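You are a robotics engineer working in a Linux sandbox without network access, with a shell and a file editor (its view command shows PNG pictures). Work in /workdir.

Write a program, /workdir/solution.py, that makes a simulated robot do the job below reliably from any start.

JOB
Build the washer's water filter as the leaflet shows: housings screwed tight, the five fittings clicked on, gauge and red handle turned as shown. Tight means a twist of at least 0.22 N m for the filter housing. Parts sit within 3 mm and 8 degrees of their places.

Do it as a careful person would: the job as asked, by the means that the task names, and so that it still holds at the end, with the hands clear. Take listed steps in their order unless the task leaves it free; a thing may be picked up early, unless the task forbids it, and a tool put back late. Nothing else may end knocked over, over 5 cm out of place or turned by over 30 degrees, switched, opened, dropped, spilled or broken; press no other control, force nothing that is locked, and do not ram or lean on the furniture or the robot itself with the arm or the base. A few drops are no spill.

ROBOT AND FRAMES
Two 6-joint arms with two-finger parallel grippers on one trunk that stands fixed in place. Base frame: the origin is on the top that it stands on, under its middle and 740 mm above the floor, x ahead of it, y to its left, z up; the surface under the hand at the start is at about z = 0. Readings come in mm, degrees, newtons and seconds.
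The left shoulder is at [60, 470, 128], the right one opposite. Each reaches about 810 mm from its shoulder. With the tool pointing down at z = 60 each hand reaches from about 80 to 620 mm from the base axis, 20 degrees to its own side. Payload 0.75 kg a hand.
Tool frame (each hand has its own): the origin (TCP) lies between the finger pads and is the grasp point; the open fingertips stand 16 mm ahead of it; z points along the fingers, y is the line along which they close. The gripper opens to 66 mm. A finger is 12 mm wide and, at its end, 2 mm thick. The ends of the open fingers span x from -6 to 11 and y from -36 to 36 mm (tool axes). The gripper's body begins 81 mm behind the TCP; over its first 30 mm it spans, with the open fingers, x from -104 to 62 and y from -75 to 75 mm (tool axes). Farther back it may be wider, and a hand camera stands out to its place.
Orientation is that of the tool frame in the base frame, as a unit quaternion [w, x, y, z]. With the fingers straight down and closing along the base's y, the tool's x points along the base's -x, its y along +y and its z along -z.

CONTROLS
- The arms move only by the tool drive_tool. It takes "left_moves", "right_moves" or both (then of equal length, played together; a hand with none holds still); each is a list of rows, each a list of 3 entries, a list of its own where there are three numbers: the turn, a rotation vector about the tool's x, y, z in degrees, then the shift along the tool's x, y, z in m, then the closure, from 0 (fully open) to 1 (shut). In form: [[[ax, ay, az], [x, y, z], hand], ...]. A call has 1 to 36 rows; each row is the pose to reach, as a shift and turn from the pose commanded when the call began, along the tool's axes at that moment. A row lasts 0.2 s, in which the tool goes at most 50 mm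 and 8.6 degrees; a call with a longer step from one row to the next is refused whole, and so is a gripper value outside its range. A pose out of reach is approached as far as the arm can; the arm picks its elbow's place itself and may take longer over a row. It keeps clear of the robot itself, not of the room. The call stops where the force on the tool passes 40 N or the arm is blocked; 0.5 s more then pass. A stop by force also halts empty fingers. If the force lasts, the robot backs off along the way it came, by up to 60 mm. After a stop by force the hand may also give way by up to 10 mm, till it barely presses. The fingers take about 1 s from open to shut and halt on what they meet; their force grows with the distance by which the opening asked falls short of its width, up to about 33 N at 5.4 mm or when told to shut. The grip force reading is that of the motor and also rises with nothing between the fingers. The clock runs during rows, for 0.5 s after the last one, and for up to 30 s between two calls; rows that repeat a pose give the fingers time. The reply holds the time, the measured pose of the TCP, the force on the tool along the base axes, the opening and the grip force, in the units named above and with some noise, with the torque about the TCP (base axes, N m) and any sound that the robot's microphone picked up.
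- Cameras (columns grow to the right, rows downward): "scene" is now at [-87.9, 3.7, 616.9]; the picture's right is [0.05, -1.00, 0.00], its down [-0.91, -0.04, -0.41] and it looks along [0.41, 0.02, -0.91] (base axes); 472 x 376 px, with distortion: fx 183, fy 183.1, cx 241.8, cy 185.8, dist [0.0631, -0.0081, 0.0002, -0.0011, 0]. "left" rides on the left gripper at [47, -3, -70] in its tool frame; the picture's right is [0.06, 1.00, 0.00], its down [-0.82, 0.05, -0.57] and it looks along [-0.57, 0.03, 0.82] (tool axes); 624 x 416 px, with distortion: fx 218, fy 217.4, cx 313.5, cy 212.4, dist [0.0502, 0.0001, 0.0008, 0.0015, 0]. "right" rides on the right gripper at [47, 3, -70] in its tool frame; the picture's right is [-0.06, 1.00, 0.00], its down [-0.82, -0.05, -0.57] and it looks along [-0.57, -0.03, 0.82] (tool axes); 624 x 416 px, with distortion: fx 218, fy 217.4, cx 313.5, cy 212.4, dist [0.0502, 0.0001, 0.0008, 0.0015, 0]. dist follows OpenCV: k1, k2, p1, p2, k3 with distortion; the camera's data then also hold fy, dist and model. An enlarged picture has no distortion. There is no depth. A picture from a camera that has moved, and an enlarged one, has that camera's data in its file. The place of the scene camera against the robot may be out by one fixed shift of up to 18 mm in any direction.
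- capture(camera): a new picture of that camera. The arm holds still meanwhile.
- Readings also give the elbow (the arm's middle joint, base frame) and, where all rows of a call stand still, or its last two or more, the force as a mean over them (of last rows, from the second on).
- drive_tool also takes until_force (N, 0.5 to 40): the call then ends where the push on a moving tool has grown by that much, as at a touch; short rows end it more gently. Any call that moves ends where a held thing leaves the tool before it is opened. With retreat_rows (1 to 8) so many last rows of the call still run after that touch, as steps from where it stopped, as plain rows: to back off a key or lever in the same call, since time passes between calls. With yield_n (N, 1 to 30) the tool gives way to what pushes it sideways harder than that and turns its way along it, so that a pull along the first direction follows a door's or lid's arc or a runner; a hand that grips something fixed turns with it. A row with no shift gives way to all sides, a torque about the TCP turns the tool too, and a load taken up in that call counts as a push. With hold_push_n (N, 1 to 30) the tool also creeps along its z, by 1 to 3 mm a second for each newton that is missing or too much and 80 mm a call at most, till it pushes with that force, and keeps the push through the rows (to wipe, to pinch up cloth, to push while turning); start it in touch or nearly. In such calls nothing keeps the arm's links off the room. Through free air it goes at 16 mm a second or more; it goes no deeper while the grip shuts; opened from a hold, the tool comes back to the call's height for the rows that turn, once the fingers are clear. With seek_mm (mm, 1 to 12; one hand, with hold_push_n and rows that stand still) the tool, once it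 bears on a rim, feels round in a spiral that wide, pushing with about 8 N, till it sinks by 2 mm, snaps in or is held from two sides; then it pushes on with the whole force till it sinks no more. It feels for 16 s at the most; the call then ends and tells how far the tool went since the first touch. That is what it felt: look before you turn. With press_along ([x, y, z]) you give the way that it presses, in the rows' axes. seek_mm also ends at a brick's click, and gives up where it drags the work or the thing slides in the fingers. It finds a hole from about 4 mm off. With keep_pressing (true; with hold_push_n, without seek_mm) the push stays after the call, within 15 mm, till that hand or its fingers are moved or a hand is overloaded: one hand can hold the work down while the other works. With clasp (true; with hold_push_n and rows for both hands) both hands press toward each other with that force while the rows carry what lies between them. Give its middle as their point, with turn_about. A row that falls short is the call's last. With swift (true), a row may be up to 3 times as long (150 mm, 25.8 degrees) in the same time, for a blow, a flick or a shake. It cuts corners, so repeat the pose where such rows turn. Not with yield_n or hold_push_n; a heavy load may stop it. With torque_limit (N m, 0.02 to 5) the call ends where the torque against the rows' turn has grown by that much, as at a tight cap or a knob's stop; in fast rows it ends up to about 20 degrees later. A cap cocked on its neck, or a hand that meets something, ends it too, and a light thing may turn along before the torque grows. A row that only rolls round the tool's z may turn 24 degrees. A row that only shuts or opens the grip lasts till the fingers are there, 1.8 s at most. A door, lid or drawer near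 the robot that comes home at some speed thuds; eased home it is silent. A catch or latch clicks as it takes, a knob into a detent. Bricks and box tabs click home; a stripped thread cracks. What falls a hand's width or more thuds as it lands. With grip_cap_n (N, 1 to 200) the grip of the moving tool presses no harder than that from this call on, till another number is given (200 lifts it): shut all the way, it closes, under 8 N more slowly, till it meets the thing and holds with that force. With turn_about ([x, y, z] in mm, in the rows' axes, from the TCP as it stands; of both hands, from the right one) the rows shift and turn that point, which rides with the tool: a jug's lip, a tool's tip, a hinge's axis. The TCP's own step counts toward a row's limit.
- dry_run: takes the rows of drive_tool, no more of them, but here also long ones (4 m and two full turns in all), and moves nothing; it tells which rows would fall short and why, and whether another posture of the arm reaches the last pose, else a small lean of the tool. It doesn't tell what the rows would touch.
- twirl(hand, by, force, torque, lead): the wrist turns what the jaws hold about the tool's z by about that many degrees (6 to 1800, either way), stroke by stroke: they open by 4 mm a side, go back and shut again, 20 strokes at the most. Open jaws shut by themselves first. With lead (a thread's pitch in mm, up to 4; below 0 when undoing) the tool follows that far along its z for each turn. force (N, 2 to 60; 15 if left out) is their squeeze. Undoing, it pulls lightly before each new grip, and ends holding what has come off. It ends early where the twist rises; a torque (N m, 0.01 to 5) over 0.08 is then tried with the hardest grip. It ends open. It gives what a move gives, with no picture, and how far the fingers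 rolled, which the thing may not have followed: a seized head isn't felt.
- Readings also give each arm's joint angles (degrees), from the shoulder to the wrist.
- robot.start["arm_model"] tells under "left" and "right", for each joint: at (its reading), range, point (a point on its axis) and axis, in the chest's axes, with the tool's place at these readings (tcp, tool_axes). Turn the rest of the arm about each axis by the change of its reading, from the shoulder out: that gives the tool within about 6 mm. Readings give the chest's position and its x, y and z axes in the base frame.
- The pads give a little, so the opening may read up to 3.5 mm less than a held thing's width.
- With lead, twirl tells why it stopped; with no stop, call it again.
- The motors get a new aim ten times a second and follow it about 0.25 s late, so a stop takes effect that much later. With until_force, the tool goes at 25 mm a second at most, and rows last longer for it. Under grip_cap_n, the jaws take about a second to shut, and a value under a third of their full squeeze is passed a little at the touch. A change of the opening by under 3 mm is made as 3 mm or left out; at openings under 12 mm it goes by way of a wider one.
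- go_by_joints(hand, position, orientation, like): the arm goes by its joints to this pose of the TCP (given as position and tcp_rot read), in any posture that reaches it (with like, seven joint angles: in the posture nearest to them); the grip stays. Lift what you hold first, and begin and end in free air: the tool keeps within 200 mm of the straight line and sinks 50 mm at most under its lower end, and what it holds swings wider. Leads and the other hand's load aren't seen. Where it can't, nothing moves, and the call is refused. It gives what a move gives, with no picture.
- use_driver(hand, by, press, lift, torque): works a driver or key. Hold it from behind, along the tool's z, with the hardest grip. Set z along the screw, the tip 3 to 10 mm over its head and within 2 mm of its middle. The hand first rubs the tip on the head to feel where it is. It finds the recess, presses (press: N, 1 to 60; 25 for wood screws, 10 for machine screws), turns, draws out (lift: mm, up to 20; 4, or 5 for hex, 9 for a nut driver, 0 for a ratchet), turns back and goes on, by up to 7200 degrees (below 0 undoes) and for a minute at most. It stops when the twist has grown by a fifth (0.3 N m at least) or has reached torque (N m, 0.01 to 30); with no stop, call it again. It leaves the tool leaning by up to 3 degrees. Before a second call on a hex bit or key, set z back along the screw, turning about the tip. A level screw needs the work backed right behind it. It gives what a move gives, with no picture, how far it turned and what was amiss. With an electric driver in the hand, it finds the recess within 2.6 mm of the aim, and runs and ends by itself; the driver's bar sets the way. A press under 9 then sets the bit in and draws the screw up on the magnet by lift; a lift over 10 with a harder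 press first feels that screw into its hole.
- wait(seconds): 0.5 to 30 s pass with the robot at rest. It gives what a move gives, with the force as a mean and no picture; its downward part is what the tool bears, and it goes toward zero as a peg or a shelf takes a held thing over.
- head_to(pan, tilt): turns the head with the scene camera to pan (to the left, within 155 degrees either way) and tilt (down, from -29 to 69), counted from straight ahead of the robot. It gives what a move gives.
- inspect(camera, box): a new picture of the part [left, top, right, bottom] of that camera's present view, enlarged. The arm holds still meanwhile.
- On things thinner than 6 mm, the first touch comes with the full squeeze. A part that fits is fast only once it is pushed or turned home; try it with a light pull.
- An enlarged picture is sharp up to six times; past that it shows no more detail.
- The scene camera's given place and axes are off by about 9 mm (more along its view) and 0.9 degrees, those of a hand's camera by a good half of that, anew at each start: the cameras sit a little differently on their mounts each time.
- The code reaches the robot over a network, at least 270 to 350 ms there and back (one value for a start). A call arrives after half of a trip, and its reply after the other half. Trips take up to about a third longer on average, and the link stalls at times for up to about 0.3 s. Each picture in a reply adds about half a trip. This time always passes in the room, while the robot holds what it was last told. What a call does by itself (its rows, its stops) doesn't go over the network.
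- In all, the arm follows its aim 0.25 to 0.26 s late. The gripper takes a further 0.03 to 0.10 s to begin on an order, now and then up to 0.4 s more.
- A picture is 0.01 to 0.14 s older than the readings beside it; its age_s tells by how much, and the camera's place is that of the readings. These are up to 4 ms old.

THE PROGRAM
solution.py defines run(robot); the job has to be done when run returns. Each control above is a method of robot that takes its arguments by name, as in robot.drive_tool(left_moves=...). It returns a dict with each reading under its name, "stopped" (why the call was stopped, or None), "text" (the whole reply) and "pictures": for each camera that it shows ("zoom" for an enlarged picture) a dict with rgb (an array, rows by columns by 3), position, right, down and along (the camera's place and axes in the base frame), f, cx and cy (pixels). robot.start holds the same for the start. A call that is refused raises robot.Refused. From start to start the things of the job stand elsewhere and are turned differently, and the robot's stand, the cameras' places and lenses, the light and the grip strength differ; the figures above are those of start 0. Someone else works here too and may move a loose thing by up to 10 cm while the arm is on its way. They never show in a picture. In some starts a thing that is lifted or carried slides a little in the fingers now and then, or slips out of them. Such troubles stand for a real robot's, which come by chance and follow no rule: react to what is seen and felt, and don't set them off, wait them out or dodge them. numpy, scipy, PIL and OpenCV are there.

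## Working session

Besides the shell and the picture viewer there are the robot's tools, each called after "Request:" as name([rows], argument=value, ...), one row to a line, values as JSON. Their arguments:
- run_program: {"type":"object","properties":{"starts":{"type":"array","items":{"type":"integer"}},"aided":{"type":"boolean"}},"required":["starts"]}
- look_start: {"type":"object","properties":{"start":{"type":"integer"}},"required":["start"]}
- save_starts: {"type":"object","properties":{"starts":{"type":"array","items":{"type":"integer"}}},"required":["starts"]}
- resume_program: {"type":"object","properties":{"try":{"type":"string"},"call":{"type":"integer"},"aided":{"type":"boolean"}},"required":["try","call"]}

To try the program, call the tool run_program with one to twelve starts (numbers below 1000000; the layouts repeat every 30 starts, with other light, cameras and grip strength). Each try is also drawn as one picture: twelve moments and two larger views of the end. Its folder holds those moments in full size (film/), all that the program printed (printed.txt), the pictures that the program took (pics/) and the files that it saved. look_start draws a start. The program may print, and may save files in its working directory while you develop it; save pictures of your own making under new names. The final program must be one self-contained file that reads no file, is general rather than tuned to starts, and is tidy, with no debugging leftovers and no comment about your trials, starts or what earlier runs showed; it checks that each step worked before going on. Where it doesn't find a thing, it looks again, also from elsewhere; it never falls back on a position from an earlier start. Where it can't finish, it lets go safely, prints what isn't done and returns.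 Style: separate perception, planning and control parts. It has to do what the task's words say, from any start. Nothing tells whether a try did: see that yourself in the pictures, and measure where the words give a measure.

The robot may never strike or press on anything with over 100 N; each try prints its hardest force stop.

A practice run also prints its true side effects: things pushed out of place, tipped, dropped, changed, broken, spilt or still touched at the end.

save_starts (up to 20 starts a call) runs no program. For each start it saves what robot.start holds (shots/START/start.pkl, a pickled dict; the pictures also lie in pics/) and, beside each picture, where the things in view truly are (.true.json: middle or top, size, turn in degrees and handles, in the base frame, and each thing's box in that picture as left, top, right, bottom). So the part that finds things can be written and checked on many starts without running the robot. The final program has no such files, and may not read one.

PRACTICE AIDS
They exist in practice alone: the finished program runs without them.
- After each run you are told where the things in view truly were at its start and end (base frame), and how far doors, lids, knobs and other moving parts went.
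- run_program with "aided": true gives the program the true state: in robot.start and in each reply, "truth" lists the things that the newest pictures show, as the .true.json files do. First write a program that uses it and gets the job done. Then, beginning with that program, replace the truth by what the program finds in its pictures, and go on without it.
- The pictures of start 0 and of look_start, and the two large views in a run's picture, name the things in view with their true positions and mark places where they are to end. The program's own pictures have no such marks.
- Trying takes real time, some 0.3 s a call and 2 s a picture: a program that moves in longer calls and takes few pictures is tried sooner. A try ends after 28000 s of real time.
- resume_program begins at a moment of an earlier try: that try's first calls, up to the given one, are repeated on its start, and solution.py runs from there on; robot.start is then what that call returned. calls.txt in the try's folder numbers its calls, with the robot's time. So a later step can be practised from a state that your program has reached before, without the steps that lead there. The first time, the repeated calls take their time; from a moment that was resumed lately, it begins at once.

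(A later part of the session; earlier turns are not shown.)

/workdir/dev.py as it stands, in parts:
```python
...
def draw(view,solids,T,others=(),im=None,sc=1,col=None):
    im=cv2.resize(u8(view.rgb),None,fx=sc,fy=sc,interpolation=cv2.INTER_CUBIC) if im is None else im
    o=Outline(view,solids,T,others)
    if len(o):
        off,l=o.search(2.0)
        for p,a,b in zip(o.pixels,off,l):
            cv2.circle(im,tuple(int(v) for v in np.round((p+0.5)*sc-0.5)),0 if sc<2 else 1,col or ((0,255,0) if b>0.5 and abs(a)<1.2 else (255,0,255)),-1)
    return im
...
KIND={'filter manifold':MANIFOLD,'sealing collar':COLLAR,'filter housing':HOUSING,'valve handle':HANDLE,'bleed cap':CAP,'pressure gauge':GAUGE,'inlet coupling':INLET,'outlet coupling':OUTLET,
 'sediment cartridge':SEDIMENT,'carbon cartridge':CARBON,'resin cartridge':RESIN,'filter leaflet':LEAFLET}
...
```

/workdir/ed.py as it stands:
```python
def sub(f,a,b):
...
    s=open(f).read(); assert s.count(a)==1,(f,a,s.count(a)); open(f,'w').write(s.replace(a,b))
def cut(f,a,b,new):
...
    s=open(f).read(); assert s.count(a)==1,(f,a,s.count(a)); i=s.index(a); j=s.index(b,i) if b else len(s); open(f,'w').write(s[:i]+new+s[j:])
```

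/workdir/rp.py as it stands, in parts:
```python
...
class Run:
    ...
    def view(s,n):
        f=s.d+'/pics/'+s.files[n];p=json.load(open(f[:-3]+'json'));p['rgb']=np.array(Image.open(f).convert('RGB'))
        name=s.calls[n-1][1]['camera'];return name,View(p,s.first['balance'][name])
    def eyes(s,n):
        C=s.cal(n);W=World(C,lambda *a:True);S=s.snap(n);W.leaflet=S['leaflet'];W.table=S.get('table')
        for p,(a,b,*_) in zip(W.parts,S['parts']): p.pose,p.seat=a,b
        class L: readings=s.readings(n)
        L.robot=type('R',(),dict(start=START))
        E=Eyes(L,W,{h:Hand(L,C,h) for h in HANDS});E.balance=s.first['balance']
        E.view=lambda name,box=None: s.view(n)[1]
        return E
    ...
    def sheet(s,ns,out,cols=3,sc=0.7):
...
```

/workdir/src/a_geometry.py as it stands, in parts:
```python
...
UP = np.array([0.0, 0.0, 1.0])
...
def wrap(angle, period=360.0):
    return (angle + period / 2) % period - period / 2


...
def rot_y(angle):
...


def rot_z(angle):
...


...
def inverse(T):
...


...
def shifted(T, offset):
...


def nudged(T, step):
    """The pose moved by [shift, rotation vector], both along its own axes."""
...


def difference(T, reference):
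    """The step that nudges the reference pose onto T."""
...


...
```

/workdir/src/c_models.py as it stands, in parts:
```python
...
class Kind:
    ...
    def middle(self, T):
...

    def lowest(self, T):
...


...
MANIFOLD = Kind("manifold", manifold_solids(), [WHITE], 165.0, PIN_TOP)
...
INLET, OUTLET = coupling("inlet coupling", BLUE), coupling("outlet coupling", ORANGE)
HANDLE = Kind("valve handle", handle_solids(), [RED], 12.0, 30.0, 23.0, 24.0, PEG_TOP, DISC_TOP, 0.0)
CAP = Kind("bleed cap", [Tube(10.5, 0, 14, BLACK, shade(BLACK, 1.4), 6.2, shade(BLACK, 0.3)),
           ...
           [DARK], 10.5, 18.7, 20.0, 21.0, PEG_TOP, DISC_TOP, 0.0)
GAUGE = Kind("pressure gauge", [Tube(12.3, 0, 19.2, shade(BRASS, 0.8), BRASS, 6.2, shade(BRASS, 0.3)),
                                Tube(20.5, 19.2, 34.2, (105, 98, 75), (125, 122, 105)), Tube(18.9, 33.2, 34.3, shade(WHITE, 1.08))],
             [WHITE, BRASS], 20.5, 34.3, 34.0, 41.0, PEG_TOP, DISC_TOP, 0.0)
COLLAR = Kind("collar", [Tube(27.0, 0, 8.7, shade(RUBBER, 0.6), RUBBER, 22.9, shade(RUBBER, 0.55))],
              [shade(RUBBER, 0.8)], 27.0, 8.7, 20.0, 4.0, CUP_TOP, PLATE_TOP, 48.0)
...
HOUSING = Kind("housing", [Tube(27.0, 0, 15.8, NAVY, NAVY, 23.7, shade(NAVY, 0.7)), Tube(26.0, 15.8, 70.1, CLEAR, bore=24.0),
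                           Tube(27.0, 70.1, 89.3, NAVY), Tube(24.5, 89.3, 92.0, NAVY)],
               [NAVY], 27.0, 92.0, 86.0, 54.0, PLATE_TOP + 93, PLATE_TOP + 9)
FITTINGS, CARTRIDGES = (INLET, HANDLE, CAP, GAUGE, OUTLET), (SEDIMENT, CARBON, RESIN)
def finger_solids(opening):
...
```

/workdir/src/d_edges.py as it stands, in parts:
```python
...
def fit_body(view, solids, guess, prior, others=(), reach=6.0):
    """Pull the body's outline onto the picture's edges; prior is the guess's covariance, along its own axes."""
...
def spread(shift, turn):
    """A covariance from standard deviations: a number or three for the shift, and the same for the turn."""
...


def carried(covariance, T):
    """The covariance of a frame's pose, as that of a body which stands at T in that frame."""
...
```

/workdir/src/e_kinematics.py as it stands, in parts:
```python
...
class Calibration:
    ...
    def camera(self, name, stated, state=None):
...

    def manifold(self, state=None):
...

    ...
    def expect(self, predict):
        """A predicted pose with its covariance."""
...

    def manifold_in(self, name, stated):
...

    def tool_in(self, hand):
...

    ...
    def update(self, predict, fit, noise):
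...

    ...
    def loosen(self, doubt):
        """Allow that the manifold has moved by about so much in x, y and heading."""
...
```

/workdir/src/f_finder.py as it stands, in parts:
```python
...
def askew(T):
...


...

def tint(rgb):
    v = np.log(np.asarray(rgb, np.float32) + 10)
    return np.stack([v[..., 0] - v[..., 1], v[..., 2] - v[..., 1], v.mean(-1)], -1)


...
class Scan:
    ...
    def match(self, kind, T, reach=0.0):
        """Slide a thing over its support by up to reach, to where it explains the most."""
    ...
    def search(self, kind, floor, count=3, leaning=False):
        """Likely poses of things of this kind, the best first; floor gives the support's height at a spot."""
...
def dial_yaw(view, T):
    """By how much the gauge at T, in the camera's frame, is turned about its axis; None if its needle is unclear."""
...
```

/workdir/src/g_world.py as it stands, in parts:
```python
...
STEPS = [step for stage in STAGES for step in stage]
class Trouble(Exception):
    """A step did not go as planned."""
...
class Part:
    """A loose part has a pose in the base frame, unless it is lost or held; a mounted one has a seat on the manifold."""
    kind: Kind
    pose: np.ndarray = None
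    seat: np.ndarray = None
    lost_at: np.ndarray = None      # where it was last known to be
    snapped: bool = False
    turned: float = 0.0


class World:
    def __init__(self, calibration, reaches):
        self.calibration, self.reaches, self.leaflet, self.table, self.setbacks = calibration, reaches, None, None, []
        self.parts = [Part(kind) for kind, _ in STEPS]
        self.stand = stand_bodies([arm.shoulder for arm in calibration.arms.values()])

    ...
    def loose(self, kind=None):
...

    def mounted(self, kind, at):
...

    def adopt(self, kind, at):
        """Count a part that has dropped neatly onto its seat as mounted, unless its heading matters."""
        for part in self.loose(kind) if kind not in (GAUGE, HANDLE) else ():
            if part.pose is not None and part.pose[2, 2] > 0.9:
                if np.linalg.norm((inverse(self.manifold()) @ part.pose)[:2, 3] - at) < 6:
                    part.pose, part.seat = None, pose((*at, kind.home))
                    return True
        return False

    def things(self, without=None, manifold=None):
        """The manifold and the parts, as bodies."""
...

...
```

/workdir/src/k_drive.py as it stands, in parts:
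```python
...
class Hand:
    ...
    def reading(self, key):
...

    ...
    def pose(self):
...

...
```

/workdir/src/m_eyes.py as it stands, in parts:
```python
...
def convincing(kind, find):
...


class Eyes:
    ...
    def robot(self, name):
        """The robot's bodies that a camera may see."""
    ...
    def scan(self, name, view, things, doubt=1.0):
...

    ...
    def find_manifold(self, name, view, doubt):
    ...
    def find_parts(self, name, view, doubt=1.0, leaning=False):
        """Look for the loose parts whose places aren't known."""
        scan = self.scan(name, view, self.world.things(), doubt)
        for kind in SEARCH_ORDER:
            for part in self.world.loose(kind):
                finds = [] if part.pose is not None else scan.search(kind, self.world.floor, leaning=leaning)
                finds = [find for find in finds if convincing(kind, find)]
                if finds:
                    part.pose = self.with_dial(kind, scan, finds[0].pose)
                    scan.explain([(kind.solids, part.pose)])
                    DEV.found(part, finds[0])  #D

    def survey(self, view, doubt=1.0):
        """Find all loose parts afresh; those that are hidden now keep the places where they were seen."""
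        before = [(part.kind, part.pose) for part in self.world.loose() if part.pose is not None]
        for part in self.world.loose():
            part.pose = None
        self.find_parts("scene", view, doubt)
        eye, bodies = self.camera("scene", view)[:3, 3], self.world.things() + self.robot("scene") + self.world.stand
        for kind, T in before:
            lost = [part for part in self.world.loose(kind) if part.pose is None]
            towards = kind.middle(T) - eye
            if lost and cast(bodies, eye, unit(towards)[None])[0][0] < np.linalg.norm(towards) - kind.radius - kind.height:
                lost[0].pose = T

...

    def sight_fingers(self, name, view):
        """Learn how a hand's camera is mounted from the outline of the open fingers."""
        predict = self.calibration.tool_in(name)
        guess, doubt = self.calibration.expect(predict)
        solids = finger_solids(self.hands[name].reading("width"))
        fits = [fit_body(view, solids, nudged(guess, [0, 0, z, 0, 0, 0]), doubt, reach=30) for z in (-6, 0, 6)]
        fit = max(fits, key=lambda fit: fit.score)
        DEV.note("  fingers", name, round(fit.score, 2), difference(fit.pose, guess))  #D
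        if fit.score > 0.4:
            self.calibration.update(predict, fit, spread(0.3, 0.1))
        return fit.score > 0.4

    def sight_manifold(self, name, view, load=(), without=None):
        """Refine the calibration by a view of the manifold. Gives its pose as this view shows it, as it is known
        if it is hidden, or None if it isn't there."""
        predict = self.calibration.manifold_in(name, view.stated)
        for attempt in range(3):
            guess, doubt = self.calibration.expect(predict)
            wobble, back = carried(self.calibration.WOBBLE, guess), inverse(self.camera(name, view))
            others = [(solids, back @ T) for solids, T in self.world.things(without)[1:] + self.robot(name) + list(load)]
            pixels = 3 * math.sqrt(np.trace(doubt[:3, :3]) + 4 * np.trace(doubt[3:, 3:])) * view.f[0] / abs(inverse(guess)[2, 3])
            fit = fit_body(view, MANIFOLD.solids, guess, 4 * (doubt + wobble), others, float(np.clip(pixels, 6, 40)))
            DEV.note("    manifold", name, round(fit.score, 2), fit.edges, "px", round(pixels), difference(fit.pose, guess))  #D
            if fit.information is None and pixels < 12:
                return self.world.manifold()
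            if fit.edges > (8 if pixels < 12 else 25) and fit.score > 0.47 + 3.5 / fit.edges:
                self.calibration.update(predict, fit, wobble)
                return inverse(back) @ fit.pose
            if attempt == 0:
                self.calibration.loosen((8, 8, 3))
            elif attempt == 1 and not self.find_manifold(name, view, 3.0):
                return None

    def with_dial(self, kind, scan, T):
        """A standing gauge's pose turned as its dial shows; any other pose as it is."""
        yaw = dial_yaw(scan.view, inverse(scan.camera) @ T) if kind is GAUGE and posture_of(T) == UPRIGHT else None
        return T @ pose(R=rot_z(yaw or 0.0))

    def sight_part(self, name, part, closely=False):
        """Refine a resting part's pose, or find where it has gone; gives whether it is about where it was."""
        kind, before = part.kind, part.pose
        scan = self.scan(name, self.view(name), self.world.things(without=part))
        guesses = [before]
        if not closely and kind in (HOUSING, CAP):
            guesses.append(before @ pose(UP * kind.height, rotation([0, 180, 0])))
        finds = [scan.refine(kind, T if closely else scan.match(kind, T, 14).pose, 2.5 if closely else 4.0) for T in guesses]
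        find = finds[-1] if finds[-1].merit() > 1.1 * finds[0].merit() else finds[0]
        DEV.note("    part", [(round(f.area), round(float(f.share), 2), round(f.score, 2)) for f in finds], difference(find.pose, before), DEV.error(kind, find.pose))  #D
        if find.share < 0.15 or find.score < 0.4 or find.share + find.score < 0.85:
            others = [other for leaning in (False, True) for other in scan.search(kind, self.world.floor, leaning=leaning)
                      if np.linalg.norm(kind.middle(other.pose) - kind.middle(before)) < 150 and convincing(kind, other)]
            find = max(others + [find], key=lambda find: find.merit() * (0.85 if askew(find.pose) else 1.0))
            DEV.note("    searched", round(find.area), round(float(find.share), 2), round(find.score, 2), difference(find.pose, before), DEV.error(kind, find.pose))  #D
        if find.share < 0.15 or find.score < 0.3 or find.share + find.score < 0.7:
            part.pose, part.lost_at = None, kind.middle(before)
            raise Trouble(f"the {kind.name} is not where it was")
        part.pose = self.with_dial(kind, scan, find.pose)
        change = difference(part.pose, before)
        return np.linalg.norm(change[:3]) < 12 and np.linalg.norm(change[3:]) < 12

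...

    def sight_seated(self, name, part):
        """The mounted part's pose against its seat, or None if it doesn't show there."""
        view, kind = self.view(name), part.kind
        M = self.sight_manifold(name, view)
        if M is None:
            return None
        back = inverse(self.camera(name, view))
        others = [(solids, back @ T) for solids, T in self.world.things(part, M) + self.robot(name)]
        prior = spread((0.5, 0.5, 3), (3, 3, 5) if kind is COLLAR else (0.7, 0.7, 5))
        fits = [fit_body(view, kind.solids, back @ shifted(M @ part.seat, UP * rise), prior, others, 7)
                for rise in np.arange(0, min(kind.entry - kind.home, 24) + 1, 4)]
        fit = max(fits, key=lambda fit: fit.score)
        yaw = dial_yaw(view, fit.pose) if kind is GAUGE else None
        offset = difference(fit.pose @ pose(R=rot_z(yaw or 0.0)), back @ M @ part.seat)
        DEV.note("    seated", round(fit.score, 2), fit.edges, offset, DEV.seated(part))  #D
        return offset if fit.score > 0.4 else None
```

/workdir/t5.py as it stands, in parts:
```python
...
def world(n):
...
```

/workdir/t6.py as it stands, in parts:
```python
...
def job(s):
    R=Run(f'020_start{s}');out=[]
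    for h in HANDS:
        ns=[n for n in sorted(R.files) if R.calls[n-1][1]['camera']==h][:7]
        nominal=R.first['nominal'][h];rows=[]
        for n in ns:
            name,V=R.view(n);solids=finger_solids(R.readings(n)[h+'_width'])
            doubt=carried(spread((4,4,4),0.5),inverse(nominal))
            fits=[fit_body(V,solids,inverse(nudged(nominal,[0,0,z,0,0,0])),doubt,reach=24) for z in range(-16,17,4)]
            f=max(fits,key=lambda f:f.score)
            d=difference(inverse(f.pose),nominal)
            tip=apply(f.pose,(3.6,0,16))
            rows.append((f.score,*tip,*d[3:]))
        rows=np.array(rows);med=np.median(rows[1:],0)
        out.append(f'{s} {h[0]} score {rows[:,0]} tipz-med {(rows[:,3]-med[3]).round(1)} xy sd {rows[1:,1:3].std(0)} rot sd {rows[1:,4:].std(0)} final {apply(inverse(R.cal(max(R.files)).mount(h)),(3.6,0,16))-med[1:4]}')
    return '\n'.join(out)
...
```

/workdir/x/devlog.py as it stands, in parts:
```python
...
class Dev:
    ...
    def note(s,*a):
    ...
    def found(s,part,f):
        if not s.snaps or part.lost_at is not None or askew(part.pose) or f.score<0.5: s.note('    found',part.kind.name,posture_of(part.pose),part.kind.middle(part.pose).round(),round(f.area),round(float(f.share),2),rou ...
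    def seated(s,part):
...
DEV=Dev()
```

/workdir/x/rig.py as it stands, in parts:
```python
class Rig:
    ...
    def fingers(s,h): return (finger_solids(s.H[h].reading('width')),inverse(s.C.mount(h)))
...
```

```bash
cd /workdir && sed -i 's/f=max(fits,key=lambda f:f.score)/f=max(fits,key=lambda f:f.edges);alt=max([g.edges for g in fits if np.linalg.norm((g.pose-f.pose)[:3,3])>1.5]+[0])/; s/rows.append((f.score,/rows.append((alt\/f.edges,/' t6.py && python3 t6.py | cut -c1-110
```

```text
1 l score [0.73 0.78 0.7  0.84 0.66 0.75 0.7 ] tipz-med [ 0.   0.  -0.1  0.  -0.   0.  -0. ] xy sd [0.02 0.03]
1 r score [0.75 0.75 0.72 0.67 0.81 0.7  0.85] tipz-med [ 0.1 -0.  -0.1 -0.   0.   0.   0. ] xy sd [0.02 0.02]
2 l score [0.79 0.74 0.75 0.72 0.81 0.72 0.66] tipz-med [ 0.1  0.  -0.  -0.   0.1 -0.   0. ] xy sd [0.01 0.01]
2 r score [0.67 0.73 0.72 0.52 0.73 0.71 0.74] tipz-med [ 0.  -0.  -0.   0.  -0.1  0.   0. ] xy sd [0.01 0.01]
3 l score [0.7  0.67 0.7  0.68 0.72 0.7  0.77] tipz-med [ 0.  -0.  -0.1  0.  -0.   0.   0. ] xy sd [0.02 0.02]
3 r score [0.8  0.73 0.8  0.75 0.8  0.7  0.76] tipz-med [-0.  -0.1 -0.1  0.   0.  -0.   0. ] xy sd [0.01 0.01]
4 l score [0.71 0.65 0.74 0.74 0.85 0.67 0.75] tipz-med [ 0.1  0.  -0.   0.  -0.  -0.   0.1] xy sd [0.01 0.02]
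4 r score [0.73 0.68 0.59 0.72 0.79 0.46 0.78] tipz-med [ 0.  -0.  -0.   0.   0.  -0.   0.1] xy sd [0.01 0.01]
5 l score [0.74 0.78 0.73 0.7  0.83 0.71 0.77] tipz-med [ 0.   0.  -0.1  0.  -0.  -0.   0. ] xy sd [0.02 0.01]
5 r score [0.75 0.73 0.71 0.69 0.76 0.63 0.64] tipz-med [-0.   0.  -0.  -0.   0.1 -0.   0. ] xy sd [0.01 0.02]
6 l score [0.71 0.7  0.71 0.56 0.76 0.69 0.82] tipz-med [ 0.  -0.1 -0.1  0.   0.  -0.   0.1] xy sd [0.01 0.02]
6 r score [0.62 0.64 0.76 0.73 0.76 0.71 0.75] tipz-med [ 0.   0.1 -0.  -0.  -0.   0.   0. ] xy sd [0.02 0.02]
7 l score [0.66 0.77 0.77 0.7  0.81 0.73 0.7 ] tipz-med [ 0. -0. -0.  0.  0. -0.  0.] xy sd [0.01 0.01] rot sd
7 r score [0.77 0.83 0.76 0.54 0.72 0.74 0.67] tipz-med [ 0.1  0.  -0.1 -0.  -0.   0.1  0. ] xy sd [0.02 0.01]
8 l score [0.7  0.7  0.68 0.71 0.62 0.67 0.64] tipz-med [ 0.1  0.  -0.   0.1 -0.   0.  -0. ] xy sd [0.02 0.02]
8 r score [0.75 0.71 0.77 0.75 0.77 0.75 0.68] tipz-med [ 0.  0. -0.  0. -0. -0.  0.] xy sd [0.02 0.01] rot sd
9 l score [0.71 0.78 0.8  0.78 0.77 0.71 0.77] tipz-med [ 0.1 -0.1 -0.  -0.   0.   0.   0. ] xy sd [0.02 0.01]
9 r score [0.77 0.76 0.7  0.81 0.7  0.71 0.74] tipz-med [ 0. -0. -0.  0.  0. -0.  0.] xy sd [0.01 0.01] rot sd
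10 l score [0.78 0.63 0.71 0.73 0.76 0.65 0.71] tipz-med [ 0.1  0.  -0.   0.  -0.   0.  -0. ] xy sd [0.01 0.01
10 r score [0.71 0.7  0.72 0.71 0.81 0.68 0.75] tipz-med [ 0.  0. -0.  0.  0. -0. -0.] xy sd [0.01 0.02] rot s
11 l score [0.61 0.74 0.66 0.62 0.66 0.65 0.67] tipz-med [ 0.1  0.  -0.1  0.  -0.  -0.   0. ] xy sd [0.02 0.01
11 r score [0.76 0.73 0.74 0.77 0.72 0.72 0.71] tipz-med [ 0.1  0.  -0.   0.1 -0.  -0.   0. ] xy sd [0.01 0.02
12 l score [0.74 0.73 0.75 0.87 0.73 0.72 0.7 ] tipz-med [ 0. -0. -0.  0.  0.  0. -0.] xy sd [0.01 0.01] rot s
12 r score [0.64 0.77 0.68 0.74 0.79 0.75 0.76] tipz-med [ 0.1 -0.  -0.1  0.   0.  -0.   0. ] xy sd [0.02 0.02
```

```bash
cd /workdir && cat ed.py; cat x/devrun.py x/top.py; cat build.sh; cp -r src src_b020; cat > t6.py <<'E'
from rp import *
import copy
def moved(t,off):
    c=copy.copy(t);c.at=t.at+[off[0],off[1],0];c.z0+=off[2];c.z1+=off[2];c.corners=t.corners+off;c.middle=t.middle+off;return c
ims=[]
for run,n in (('020_start2',1136),('020_start6',1747),('020_start7',1290),('020_start2',1133)):
    R=Run(run);E=R.eyes(n);name,V=R.view(n);W=E.world
    back=inverse(E.camera(name,V));M=W.manifold()
    tight=[p for p in W.parts if p.kind is HOUSING and p.seat[0,3]<50]
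    last=[p for p in W.parts if p.kind is HOUSING and p.seat[0,3]>50][0]
    for mode in range(3):
        if mode==1: last.seat=shifted(last.seat,UP*7.5)
        use=tight if mode==2 else []
        solids=MANIFOLD.solids+[moved(t,p.seat[:3,3]) for p in use for t in p.kind.solids]
        others=[(p.kind.solids,back@M@p.seat) for p in W.parts if p not in use]+[(s,back@T) for s,T in E.robot(name)]
        f=fit_body(V,solids,back@M,spread(2,0.5),others,6)
        print(run,n,mode,round(f.score,2),f.edges,difference(f.pose,back@M))
        if mode in(0,2) and n!=1133: ims.append(draw(V,solids,f.pose,others,sc=2)[:520,:900])
sheet(ims,'v/a.png',2,1)
E
python3 t6.py
```

```text
def sub(f,a,b):
    f=f if '/' in f else 'src/'+f.replace('.py','')+'.py'
    s=open(f).read(); assert s.count(a)==1,(f,a,s.count(a)); open(f,'w').write(s.replace(a,b))
def cut(f,a,b,new):
    f=f if '/' in f else 'src/'+f.replace('.py','')+'.py'
    s=open(f).read(); assert s.count(a)==1,(f,a,s.count(a)); i=s.index(a); j=s.index(b,i) if b else len(s); open(f,'w').write(s[:i]+new+s[j:])


def run(robot):
    t0=time.time()
    try: u=Builder(robot).build();DEV.note('END undone',[k.name for k,_ in u]);print('undone',[k.name for k,_ in u])
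    except Exception: DEV.note(traceback.format_exc());print(traceback.format_exc()[-700:])
    finally: DEV.note('real s',round(time.time()-t0),{k:round(v) for k,v in DEV.real.items()},time.ctime(t0));DEV.save()
"""Builds the washer's water filter: five fittings, three collars, three cartridges and three housings."""

import contextlib
import functools
import itertools
import math
from dataclasses import dataclass, replace

import cv2
import numpy as np
from scipy.spatial import ConvexHull
from scipy.spatial.distance import cdist
from scipy.spatial.transform import Rotation

PIXEL_ORIGIN = 0.5
#!/bin/bash
# ./build.sh [final | extra-file]
cd /workdir
if [ "$1" = final ]; then (cat x/top.py; for f in src/[a-y]_*.py; do printf '\n\n'; grep -v '#D$' $f; done) > solution.py
else (cat x/top.py x/devlog.py; for f in src/[a-y]_*.py; do printf '\n\n'; cat $f; done; cat ${1:-x/devrun.py}) > solution.py; fi
python3 -m py_compile solution.py && wc -l solution.py
020_start2 1136 0 0.82 55 [-0.34 -0.35  0.21 -1.53 -0.07  0.04]
020_start2 1136 1 0.87 55 [-0.34 -0.36  0.2  -1.56 -0.08  0.04]
020_start2 1136 2 0.48 103 [-0.56 -0.41  0.31  0.25  0.05  0.08]
020_start6 1747 0 0.55 30 [-1.17  1.36  2.16 -0.17  0.21  0.1 ]
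020_start6 1747 1 0.59 30 [-1.12  1.35  2.12 -0.19  0.24  0.1 ]
020_start6 1747 2 0.52 96 [-0.28  0.06  0.76  0.26  0.23  0.58]
020_start7 1290 0 0.61 32 [-1.72  1.47  2.47  0.03  0.06  0.13]
020_start7 1290 1 0.63 32 [-1.74  1.49  2.5   0.04  0.07  0.12]
020_start7 1290 2 0.48 90 [-0.4  -0.56  0.26  0.12  0.17  0.66]
020_start2 1133 0 0.97 36 [-0.34  1.04 -0.12  0.03  0.36 -0.2 ]
020_start2 1133 1 1.0 36 [-0.34  1.04 -0.12  0.03  0.36 -0.2 ]
020_start2 1133 2 0.79 107 [-0.39  1.15  0.11  0.51 -0.08 -0.02]
```

View /workdir/v/a.png

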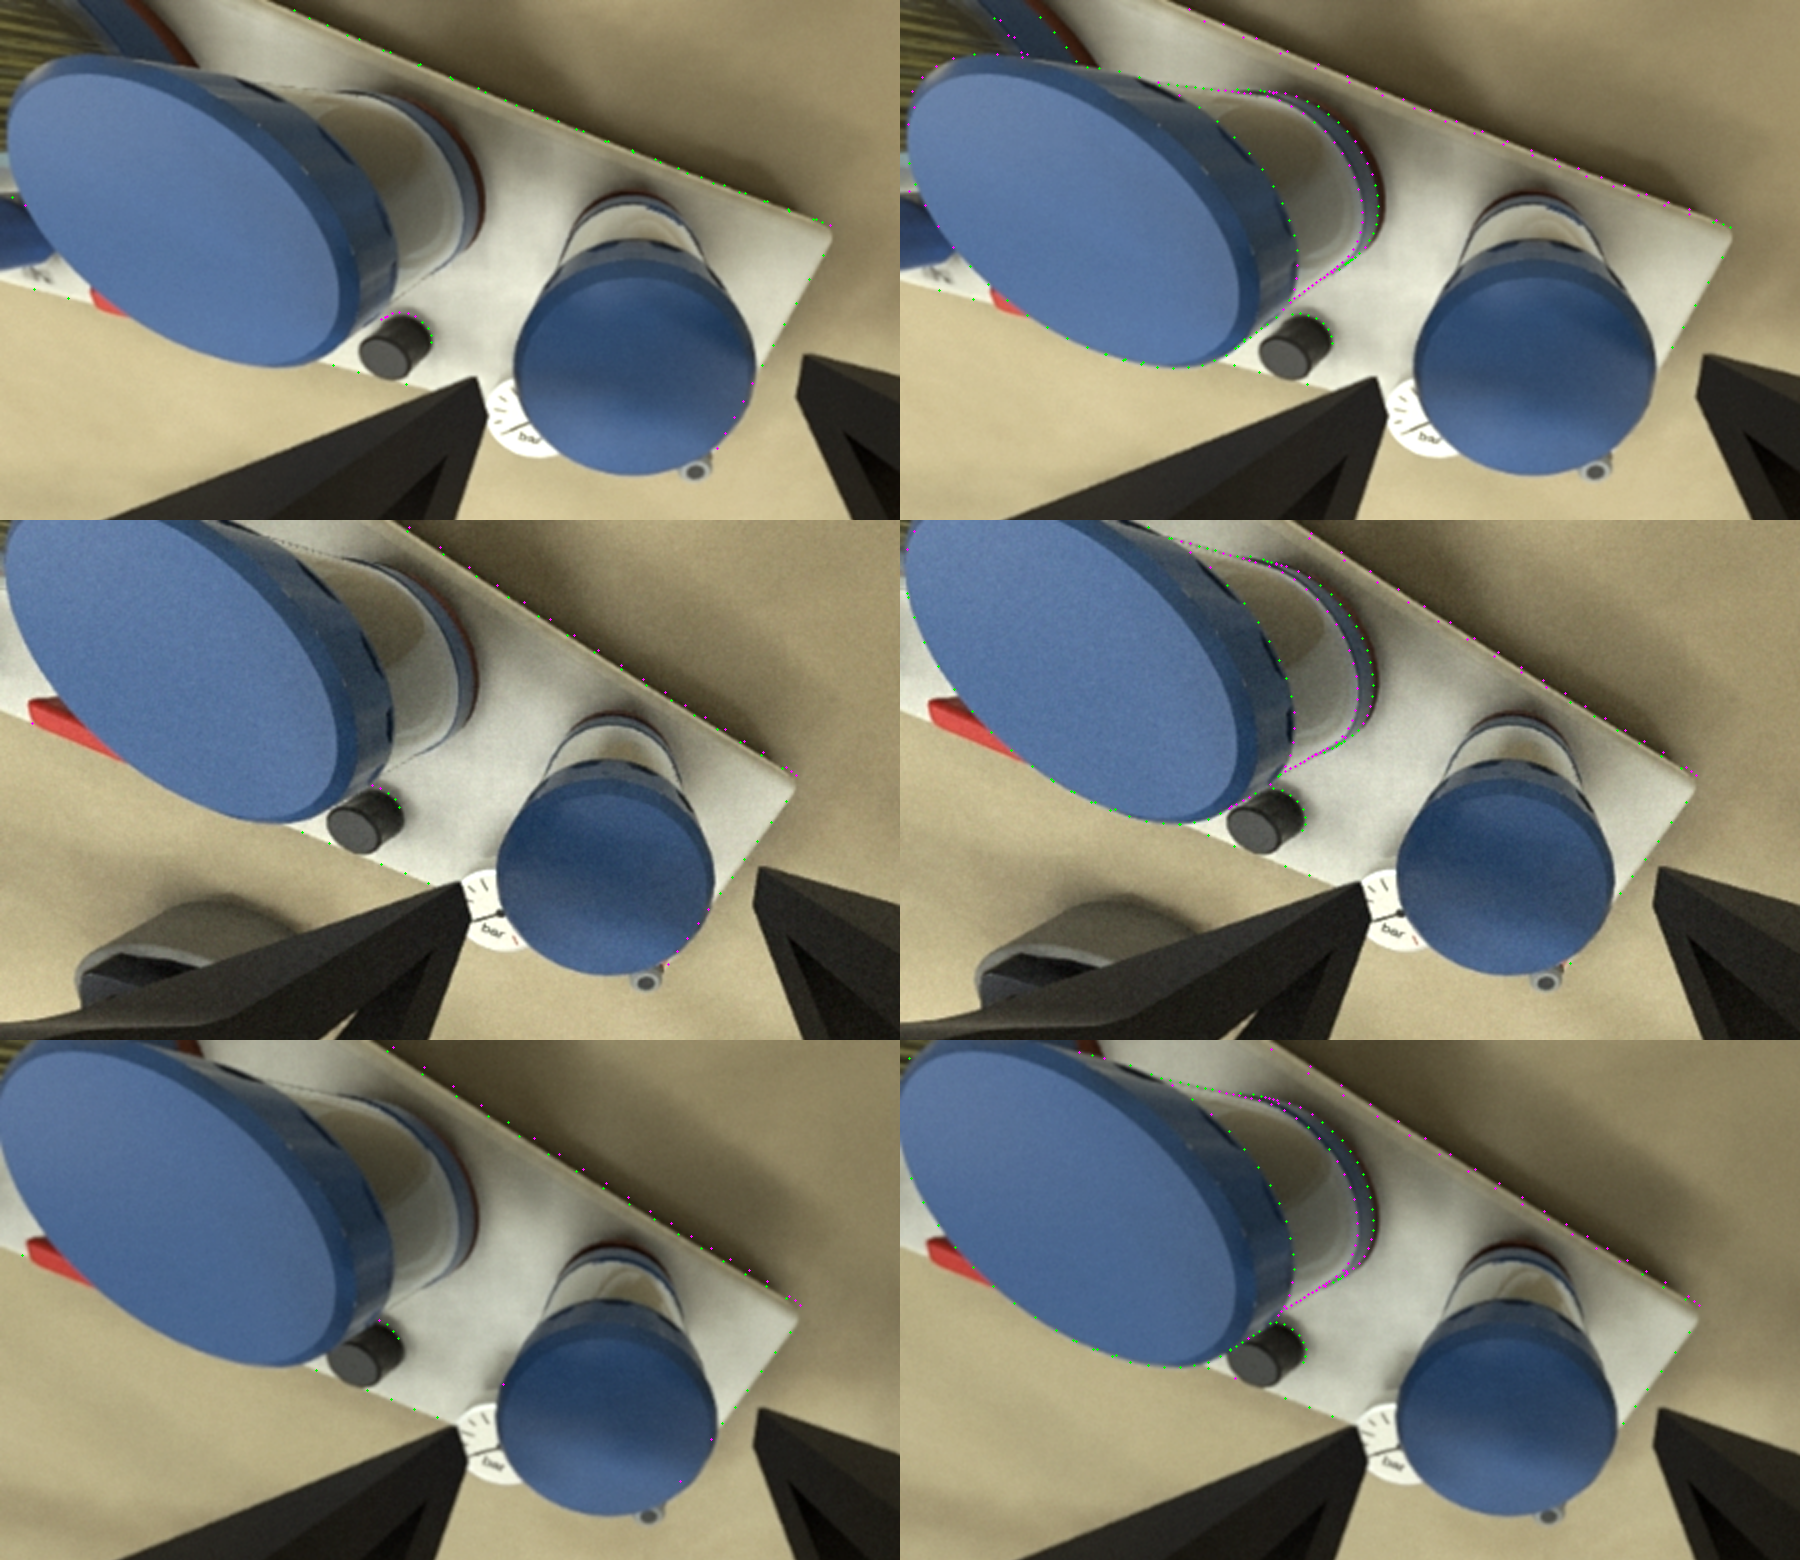

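```bash
cd /workdir && cat > e1.py <<'E'
from ed import *
cut('m_eyes','    def sight_fingers','    def with_dial','''    def sight_fingers(self, name, view):
        """Learn how a hand's camera is mounted from the outline of the open fingers."""
        nominal, solids = self.calibration.nominal[name], finger_solids(self.hands[name].reading("width"))
        prior = carried(spread(4, 0.5), inverse(nominal))
        fits = [fit_body(view, solids, inverse(nudged(nominal, [0, 0, z, 0, 0, 0])), prior, reach=24) for z in range(-20, 21, 4)]
        fit = max(fits, key=lambda fit: fit.edges)
        DEV.note("  fingers", name, round(fit.score, 2), fit.edges, difference(inverse(fit.pose), nominal))  #D
        if fit.score > 0.45:
            self.calibration.update(self.calibration.tool_in(name), fit, spread(0.2, 0.1))

    def sight_manifold(self, name, view, load=()):
        """Refine the calibration by a view of the manifold. Gives its pose as this view shows it, as it is known
        if little of it shows, or None if it isn't there."""
        predict = self.calibration.manifold_in(name, view.stated)
        for attempt in range(3):
            guess, doubt = self.calibration.expect(predict)
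            wobble, back = carried(self.calibration.WOBBLE, guess), inverse(self.camera(name, view))
            others = [(solids, back @ T) for solids, T in self.world.things()[1:] + self.robot(name) + list(load)]
            pixels = 3 * math.sqrt(np.trace(doubt[:3, :3]) + 4 * np.trace(doubt[3:, 3:])) * view.f[0] / abs(inverse(guess)[2, 3])
            fit = fit_body(view, MANIFOLD.solids, guess, 4 * (doubt + wobble), others, float(np.clip(pixels, 6, 40)))
            DEV.note("    manifold", name, round(fit.score, 2), fit.edges, "px", round(pixels), difference(fit.pose, guess))  #D
            if fit.edges > (8 if pixels < 12 else 25) and fit.score > 0.47 + 3.5 / fit.edges:
                self.calibration.update(predict, fit, wobble)
                return inverse(back) @ fit.pose
            if pixels < 16 and (fit.information is None or fit.score > 0.35 and fit.edges < 70):
                return self.world.manifold()
            if attempt == 0:
                self.calibration.loosen((8, 8, 3))
            elif attempt == 1 and not self.find_manifold(name, view, 3.0):
                return None

''')
sub('m_eyes','find.share < 0.15 or find.score < 0.3 or find.share + find.score < 0.7','find.share < 0.15 or find.score < 0.2 or find.share + find.score < 0.7')
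sub('m_eyes','''            part.pose, part.lost_at = None, kind.middle(before)
''','''            self.world.lose(part, kind.middle(before))
''')
cut('m_eyes','    def sight_seated',None,'''    def sight_seated(self, name, part):
        """The mounted part's pose against its seat, or None if it doesn't show there."""
        view, kind = self.view(name), part.kind
        M = self.sight_manifold(name, view)
        if M is None:
            raise Trouble("the manifold is not where it was")
        back = inverse(self.camera(name, view))
        others = [(solids, back @ T) for solids, T in self.world.things(part, M) + self.robot(name)]
        prior = spread((0.7, 0.7, 3), (4, 4, 5) if kind is COLLAR else (0.7, 0.7, 5))
        fits = [fit_body(view, kind.solids, back @ M @ part.seat @ T, prior, others, 7) for T in perches(kind)]
        fit = max(fits, key=lambda fit: fit.score)
        yaw = dial_yaw(view, fit.pose) if kind is GAUGE else None
        offset = difference(fit.pose @ pose(R=rot_z(yaw or 0.0)), back @ M @ part.seat)
        DEV.note("    seated", round(fit.score, 2), fit.edges, offset, DEV.seated(part))  #D
        return offset if fit.score > 0.4 else None
''')
sub('f_finder','''def tint(rgb):''','''def perches(kind):
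    """Poses against its seat in which a part may have stopped: anywhere on its way down, a collar also askew."""
    level = [pose(UP * rise) for rise in np.arange(0, min(kind.entry - kind.home, 24) + 1, 4)]
    hanging = [pose(R=rot_z(yaw)) @ pose(place, rot_y(tilt)) @ pose(R=rot_z(-yaw))
               for place, tilt in (((0, 0, 10.5), 11), ((1.5, 0, 13.5), 22)) for yaw in range(0, 360, 45)]
    return level + hanging * (kind is COLLAR)


def tint(rgb):''')
sub('g_world','''    lost_at: np.ndarray = None      # where it was last known to be
''','')
sub('g_world','''        self.calibration, self.reaches, self.leaflet, self.table, self.setbacks = calibration, reaches, None, None, []
''','''        self.calibration, self.reaches, self.leaflet, self.table = calibration, reaches, None, None
        self.setbacks, self.lost_at = [], {}
''')
sub('g_world','''    def adopt(self, kind, at):''','''    def missing(self, kind):
        return [part for part in self.loose(kind) if part.pose is None]

    def lose(self, part, spot):
        part.pose, part.seat, part.turned, self.lost_at[part.kind] = None, None, 0.0, spot * [1, 1, 0]

    def adopt(self, kind, at):''')
sub('m_eyes','''            lost = [part for part in self.world.loose(kind) if part.pose is None]
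            towards = kind.middle(T) - eye
''','''            lost, towards = self.world.missing(kind), kind.middle(T) - eye
''')
sub('m_eyes','''            for part in self.world.loose(kind):
                finds = [] if part.pose is not None else scan.search(kind, self.world.floor, leaning=leaning)
                finds = [find for find in finds if convincing(kind, find)]
''','''            for part in self.world.missing(kind):
                finds = [find for find in scan.search(kind, self.world.floor, leaning=leaning) if convincing(kind, find)]
''')
sub('x/devlog.py','part.lost_at is not None or','part.kind in s.b.world.lost_at or')
E
python3 e1.py && cat > t6.py <<'E'
from rp import *
import re,io,contextlib
from multiprocessing import Pool
def job(s):
    R=Run(f'020_start{s}');out=[]
    L=open(R.d+'/log.txt').read().split('\n');cur=None
    for l in L:
        m=re.match(r' *\d+ == (.*) \((.*), (.*)\) att',l)
        if m: cur=(m.group(1),(float(m.group(2)),float(m.group(3))))
        if 'seated' in l and cur[0]=='collar' and not (s==9 and 790<int(l.split()[0])<1900 and cur[1][0]==-88):
            n=int(l.split()[0]);E=R.eyes(n);W=E.world
            p=W.mounted(COLLAR,cur[1]) or Part(COLLAR,None,pose((*cur[1],COLLAR.home)))
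            notes=[];DEV.note=lambda *a: notes.append(a)
            try: off=E.sight_seated(R.view(n)[0],p)
            except Trouble: continue
            t=re.search(r'z (\[.*?\]).*tilt (\d+)',l)
            a=notes[-1];out.append(f'{s} {n} sc {a[1]} {a[2]} z {a[3][2]:.1f} tilt {np.linalg.norm(a[3][3:5]):.0f} | {t.group(1)} {t.group(2)}')
    return '\n'.join(out)
with Pool(2) as p:
    for o in p.imap(job,range(1,13)): print(o)
E
python3 t6.py
```

```text
1 816 sc 0.97 110 z 1.1 tilt 1 | [34.0, 43.0] 0
1 867 sc 0.91 102 z 1.3 tilt 1 | [34.0, 43.0] 0
1 937 sc 0.85 144 z 13.7 tilt 13 | [39.0, 64.0] 14
1 953 sc 0.88 147 z 12.8 tilt 18 | [39.0, 64.0] 14
1 966 sc 0.91 173 z 13.5 tilt 16 | [39.0, 63.0] 14
1 985 sc 0.82 62 z 0.2 tilt 12 | [34.0, 43.0] 0
2 462 sc 0.92 110 z 1.1 tilt 1 | [34.0, 43.0] 0
2 489 sc 0.91 122 z 9.8 tilt 5 | [38.0, 59.0] 12
2 502 sc 0.86 148 z 9.0 tilt 15 | [37.0, 58.0] 12
2 517 sc 0.88 150 z 9.9 tilt 4 | [36.0, 58.0] 10
2 534 sc 0.97 95 z 0.8 tilt 0 | [34.0, 43.0] 0
2 641 sc 0.96 90 z 0.8 tilt 1 | [34.0, 43.0] 0
3 806 sc 0.79 102 z 1.1 tilt 2 | [34.0, 43.0] 0
3 830 sc 0.93 118 z 1.0 tilt 2 | [34.0, 43.0] 0
3 880 sc 0.83 105 z 1.6 tilt 8 | [34.0, 43.0] 0
4 1065 sc 0.93 98 z 0.7 tilt 1 | [34.0, 43.0] 0
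4 1089 sc 0.92 99 z 0.9 tilt 1 | [34.0, 43.0] 0
4 1117 sc 0.85 94 z 1.8 tilt 6 | [34.0, 43.0] 0
5 695 sc 0.93 108 z 1.1 tilt 2 | [34.0, 43.0] 0
5 717 sc 0.91 107 z 1.7 tilt 3 | [34.0, 43.0] 0
5 741 sc 0.78 96 z 0.6 tilt 1 | [34.0, 43.0] 0
6 772 sc 0.92 101 z 1.0 tilt 2 | [34.0, 43.0] 0
6 888 sc 0.84 71 z 1.0 tilt 13 | [34.0, 43.0] 0
6 1122 sc 0.78 75 z 2.4 tilt 18 | [34.0, 43.0] 0
7 532 sc 0.82 122 z 12.0 tilt 11 | [38.0, 60.0] 12
7 546 sc 0.95 118 z 1.7 tilt 4 | [34.0, 43.0] 0
7 570 sc 0.81 86 z 2.6 tilt 17 | [34.0, 43.0] 0
7 700 sc 0.96 88 z 0.3 tilt 1 | [34.0, 43.0] 0
8 542 sc 0.91 104 z 1.0 tilt 5 | [34.0, 43.0] 0
8 567 sc 0.79 102 z 13.3 tilt 20 | [35.0, 69.0] 22
8 583 sc 0.8 164 z 14.6 tilt 23 | [35.0, 69.0] 22
8 660 sc 0.82 104 z 1.4 tilt 6 | [34.0, 43.0] 0
8 663 sc 0.8 100 z 14.0 tilt 22 | [35.0, 69.0] 22
8 678 sc 0.79 180 z 14.8 tilt 23 | [35.0, 69.0] 23
8 695 sc 0.83 110 z 14.2 tilt 23 | [35.0, 69.0] 23
8 710 sc 0.79 178 z 14.9 tilt 23 | [35.0, 69.0] 23
8 727 sc 0.85 114 z 14.5 tilt 22 | [35.0, 69.0] 23
9 1023 sc 0.84 121 z 12.8 tilt 12 | [39.0, 64.0] 13
9 1039 sc 0.86 165 z 13.6 tilt 13 | [39.0, 64.0] 13
9 1060 sc 0.96 120 z 1.2 tilt 1 | [34.0, 43.0] 0
10 1024 sc 0.9 106 z 1.5 tilt 1 | [34.0, 43.0] 0
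10 1072 sc 0.78 89 z 1.0 tilt 2 | [34.0, 43.0] 0
10 1114 sc 0.82 103 z 9.4 tilt 7 | [38.0, 58.0] 8
10 1132 sc 0.9 115 z 1.3 tilt 2 | [34.0, 43.0] 0
11 694 sc 0.88 104 z 0.6 tilt 2 | [34.0, 43.0] 0
11 718 sc 0.65 72 z 3.3 tilt 16 | [34.0, 43.0] 0
11 791 sc 0.81 71 z 1.5 tilt 16 | [34.0, 43.0] 0
12 898 sc 0.9 97 z 2.3 tilt 5 | [34.0, 43.0] 0
12 918 sc 0.83 130 z 13.4 tilt 12 | [38.0, 64.0] 13
12 934 sc 0.79 136 z 13.0 tilt 13 | [38.0, 64.0] 13
12 949 sc 0.8 135 z 9.3 tilt 13 | [39.0, 60.0] 11
12 967 sc 0.95 113 z 1.2 tilt 2 | [34.0, 43.0] 0
12 1016 sc 0.93 96 z 0.6 tilt 2 | [34.0, 43.0] 0
```

```bash
cd /workdir && cat > e1.py <<'E'
from ed import *
sub('m_eyes','''        fit = max(fits, key=lambda fit: fit.score)
        yaw = dial_yaw''','''        possible = [fit for fit in fits if kind.lowest(inverse(back @ M) @ fit.pose) > kind.home - 3]
        fit = max(possible or fits, key=lambda fit: fit.score * math.sqrt(fit.edges))
        yaw = dial_yaw''')
cut('f_finder','def perches','def tint','''def perches(kind):
    """Poses against its seat in which a part may have stopped on its way down: the handle also turned, a collar askew."""
    rises = np.arange(0, min(kind.entry - kind.home, 24) + 1, 4)
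    poses = [pose(UP * rise, rot_z(yaw)) for rise in rises for yaw in (range(-80, 81, 20) if kind is HANDLE else [0])]
    for place, tilt in (((0, 0, 10.5), 11), ((1.5, 0, 13.5), 22)) if kind is COLLAR else ():
        poses += [pose(rot_z(yaw) @ place, rot_z(yaw) @ rot_y(tilt) @ rot_z(-yaw)) for yaw in range(0, 360, 45)]
    return poses


''')
E
python3 e1.py && cat > t6.py <<'E'
from rp import *
import re,io,contextlib
from multiprocessing import Pool
def job(s):
    R=Run(f'020_start{s}');out=[]
    L=open(R.d+'/log.txt').read().split('\n');cur=None;prev=None
    for l in L:
        m=re.match(r' *\d+ == (.*) \((.*), (.*)\) att',l)
        if m: cur=(m.group(1),(float(m.group(2)),float(m.group(3))))
        if 'seated' in l and not (s==9 and 790<int(l.split()[0])<1900 and cur[1][0]==-88) and 'TRUE' in l:
            n=int(l.split()[0]);E=R.eyes(n);W=E.world;K=KIND.get(cur[0]) or KIND[[k for k in KIND if cur[0] in k][0]]
            t=re.search(r'z \[(.*?), (.*?)\] yaw (\S+) tilt (\d+)',l)
            p=W.mounted(K,cur[1])
            if p is None:
                p=min(W.loose(K),key=lambda p:0 if p.pose is None else 1);p.pose,p.seat=None,pose((*cur[1],K.home))
            notes=[];DEV.note=lambda *a: notes.append(a)
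            try: off=E.sight_seated(R.view(n)[0],p)
            except Trouble: continue
            a=notes[-1];z=a[3][2]-((float(t.group(1))+float(t.group(2)))/2-K.height/2-K.home)
            # the same view, for seats that are still empty
            fp=[]
            for k,at in STEPS:
                if not W.mounted(k,at) and np.linalg.norm(np.subtract(at,cur[1]))<100 and W.loose(k):
                    q=Part(k,None,pose((*at,k.home)));E.sight_seated(R.view(n)[0],q);b=notes[-1]
                    if b[2]>0: fp.append((k.name,b[1],b[2]))
            out.append((s,n,K.name,a[1],a[2],z,np.linalg.norm(a[3][3:5])-int(t.group(4)),wrap(a[3][5]-float(t.group(3)),180),fp))
    return out
with Pool(2) as p: rows=sum(p.map(job,range(1,13)),[])
pickle.dump(rows,open('seated.pkl','wb'))
for k in dict.fromkeys(r[2] for r in rows):
    a=np.array([r[3:8] for r in rows if r[2]==k]);f=np.array([x[1:] for r in rows for x in r[8] if x[0]==k]).reshape(-1,2)
    print(k,len(a),'score',np.percentile(a[:,0],[0,10,50]),'edges',a[:,1].min(),'dz',np.percentile(a[:,2],[0,50,100]),'dtilt',np.percentile(a[:,3],[0,50,100]),'yaw',np.abs(a[:,4]).max().round(1) if k in('valve handle','pressure gauge') else '','| empty',len(f),np.percentile(f[:,0],[50,90,100]) if len(f) else '')
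E
time python3 t6.py
```

```text
inlet coupling 12 score [0.67 0.73 0.78] edges 87.0 dz [-0.54  0.32  0.62] dtilt [-1.04 -0.51  0.17] yaw  | empty 0 
valve handle 12 score [0.45 0.47 0.47] edges 63.0 dz [ 0.11  0.83 12.46] dtilt [0.18 0.3  0.64] yaw 1.8 | empty 12 [0.23 0.46 0.83]
bleed cap 12 score [0.67 0.71 0.83] edges 34.0 dz [-2.42 -1.56 -0.77] dtilt [0.04 0.11 0.3 ] yaw  | empty 11 [0.16 0.97 0.98]
pressure gauge 12 score [0.26 0.41 0.67] edges 42.0 dz [0.34 0.69 1.79] dtilt [0.03 0.1  0.83] yaw 7.0 | empty 12 [0.04 0.14 0.16]
outlet coupling 12 score [0.7  0.73 0.81] edges 99.0 dz [0.08 0.41 0.96] dtilt [-0.74 -0.4   0.42] yaw  | empty 12 [0.08 0.1  0.15]
collar 53 score [0.65 0.79 0.85] edges 75.0 dz [-0.34  0.97  2.15] dtilt [-1.07  1.03  8.25] yaw  | empty 122 [0.26 0.5  0.86]
sediment cartridge 14 score [0.62 0.68 0.74] edges 64.0 dz [-0.54  0.66  1.57] dtilt [-1.34 -0.12  0.53] yaw  | empty 59 [0.14 0.24 0.61]
carbon cartridge 11 score [0.72 0.73 0.77] edges 80.0 dz [-0.13  0.42  1.13] dtilt [-1.03  0.27  0.74] yaw  | empty 91 [0.39 0.71 0.89]
resin cartridge 12 score [0.69 0.69 0.8 ] edges 68.0 dz [-0.43  0.09  0.93] dtilt [-1.18 -0.03  0.53] yaw  | empty 65 [0.32 0.62 1.  ]
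housing 79 score [0.5  0.6  0.65] edges 89.0 dz [-0.7   0.    1.07] dtilt [0.01 0.25 1.09] yaw  | empty 337 [0.1  0.18 0.79]
real	2m21.707s
user	4m1.582s
sys	0m7.082s
```

```bash
cd /workdir && cat > e1.py <<'E'
from ed import *
cut('m_eyes','        back = inverse(self.camera(name, view))\n        others = [(solids, back @ T) for solids, T in self.world.things(part, M)',None,'''        scan = self.scan(name, view, self.world.things(part, M))
        back, prior = inverse(scan.camera), spread((0.7, 0.7, 3), (4, 4, 5) if kind is COLLAR else (0.7, 0.7, 5))
        fits = [fit_body(view, kind.solids, back @ M @ part.seat @ T, prior, scan.bodies, 7) for T in perches(kind)]
        possible = [fit for fit in fits if kind.lowest(scan.camera @ fit.pose) > kind.home - 3]
        fit = max(possible or fits, key=lambda fit: fit.score * math.sqrt(fit.edges))
        T = scan.camera @ fit.pose
        offset, share = difference(self.with_dial(kind, scan, T), M @ part.seat), scan.match(kind, T).share
        DEV.note("    seated", round(fit.score, 2), fit.edges, offset, round(float(share), 2), DEV.seated(part))  #D
        return offset if fit.score > 0.25 and share > 0.15 else None
''')
s=open('t6.py').read()
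s=s.replace("fp.append((k.name,b[1],b[2]))","fp.append((k.name,b[4],b[1]))").replace("K.name,a[1],a[2],z","K.name,a[4],a[1],z").replace("b[2]>0","b[2]>25")
s=s.replace("<100 and W.loose(k)","<100 and W.loose(k) and (k in FITTINGS or at!=cur[1]) and (k is K or k in FITTINGS or k in CARTRIDGES and K in CARTRIDGES or K in FITTINGS and k is COLLAR)")
open('t6.py','w').write(s)
E
python3 e1.py && time python3 t6.py
```

```text
inlet coupling 12 score [0.2  0.2  0.22] edges 0.67 dz [-0.54  0.32  0.62] dtilt [-1.04 -0.51  0.17] yaw  | empty 0 
valve handle 12 score [0.19 0.21 0.25] edges 0.45 dz [ 0.11  0.83 12.46] dtilt [0.18 0.3  0.64] yaw 1.8 | empty 0 
bleed cap 12 score [0.24 0.25 0.27] edges 0.67 dz [-2.42 -1.56 -0.77] dtilt [0.04 0.11 0.3 ] yaw  | empty 5 [-0.07 -0.06 -0.05]
pressure gauge 12 score [-0.12 -0.11 -0.08] edges 0.26 dz [0.34 0.69 1.79] dtilt [0.03 0.1  0.83] yaw 7.0 | empty 1 [-0.17 -0.17 -0.17]
outlet coupling 12 score [0.14 0.15 0.17] edges 0.7 dz [0.08 0.41 0.96] dtilt [-0.74 -0.4   0.42] yaw  | empty 0 
collar 53 score [0.28 0.32 0.46] edges 0.65 dz [-0.34  0.97  2.15] dtilt [-1.07  1.03  8.25] yaw  | empty 17 [-0.24 -0.18 -0.16]
sediment cartridge 14 score [-0.07 -0.05  0.07] edges 0.62 dz [-0.54  0.66  1.57] dtilt [-1.34 -0.12  0.53] yaw  | empty 0 
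carbon cartridge 11 score [-0.07 -0.05  0.04] edges 0.72 dz [-0.13  0.42  1.13] dtilt [-1.03  0.27  0.74] yaw  | empty 12 [-0.23 -0.1  -0.08]
resin cartridge 12 score [-0.06 -0.02  0.1 ] edges 0.69 dz [-0.43  0.09  0.93] dtilt [-1.18 -0.03  0.53] yaw  | empty 9 [-0.27 -0.19 -0.04]
housing 79 score [0.46 0.56 0.64] edges 0.5 dz [-0.7   0.    1.07] dtilt [0.01 0.25 1.09] yaw  | empty 0 
real	2m13.614s
user	4m7.059s
sys	0m4.369s
```

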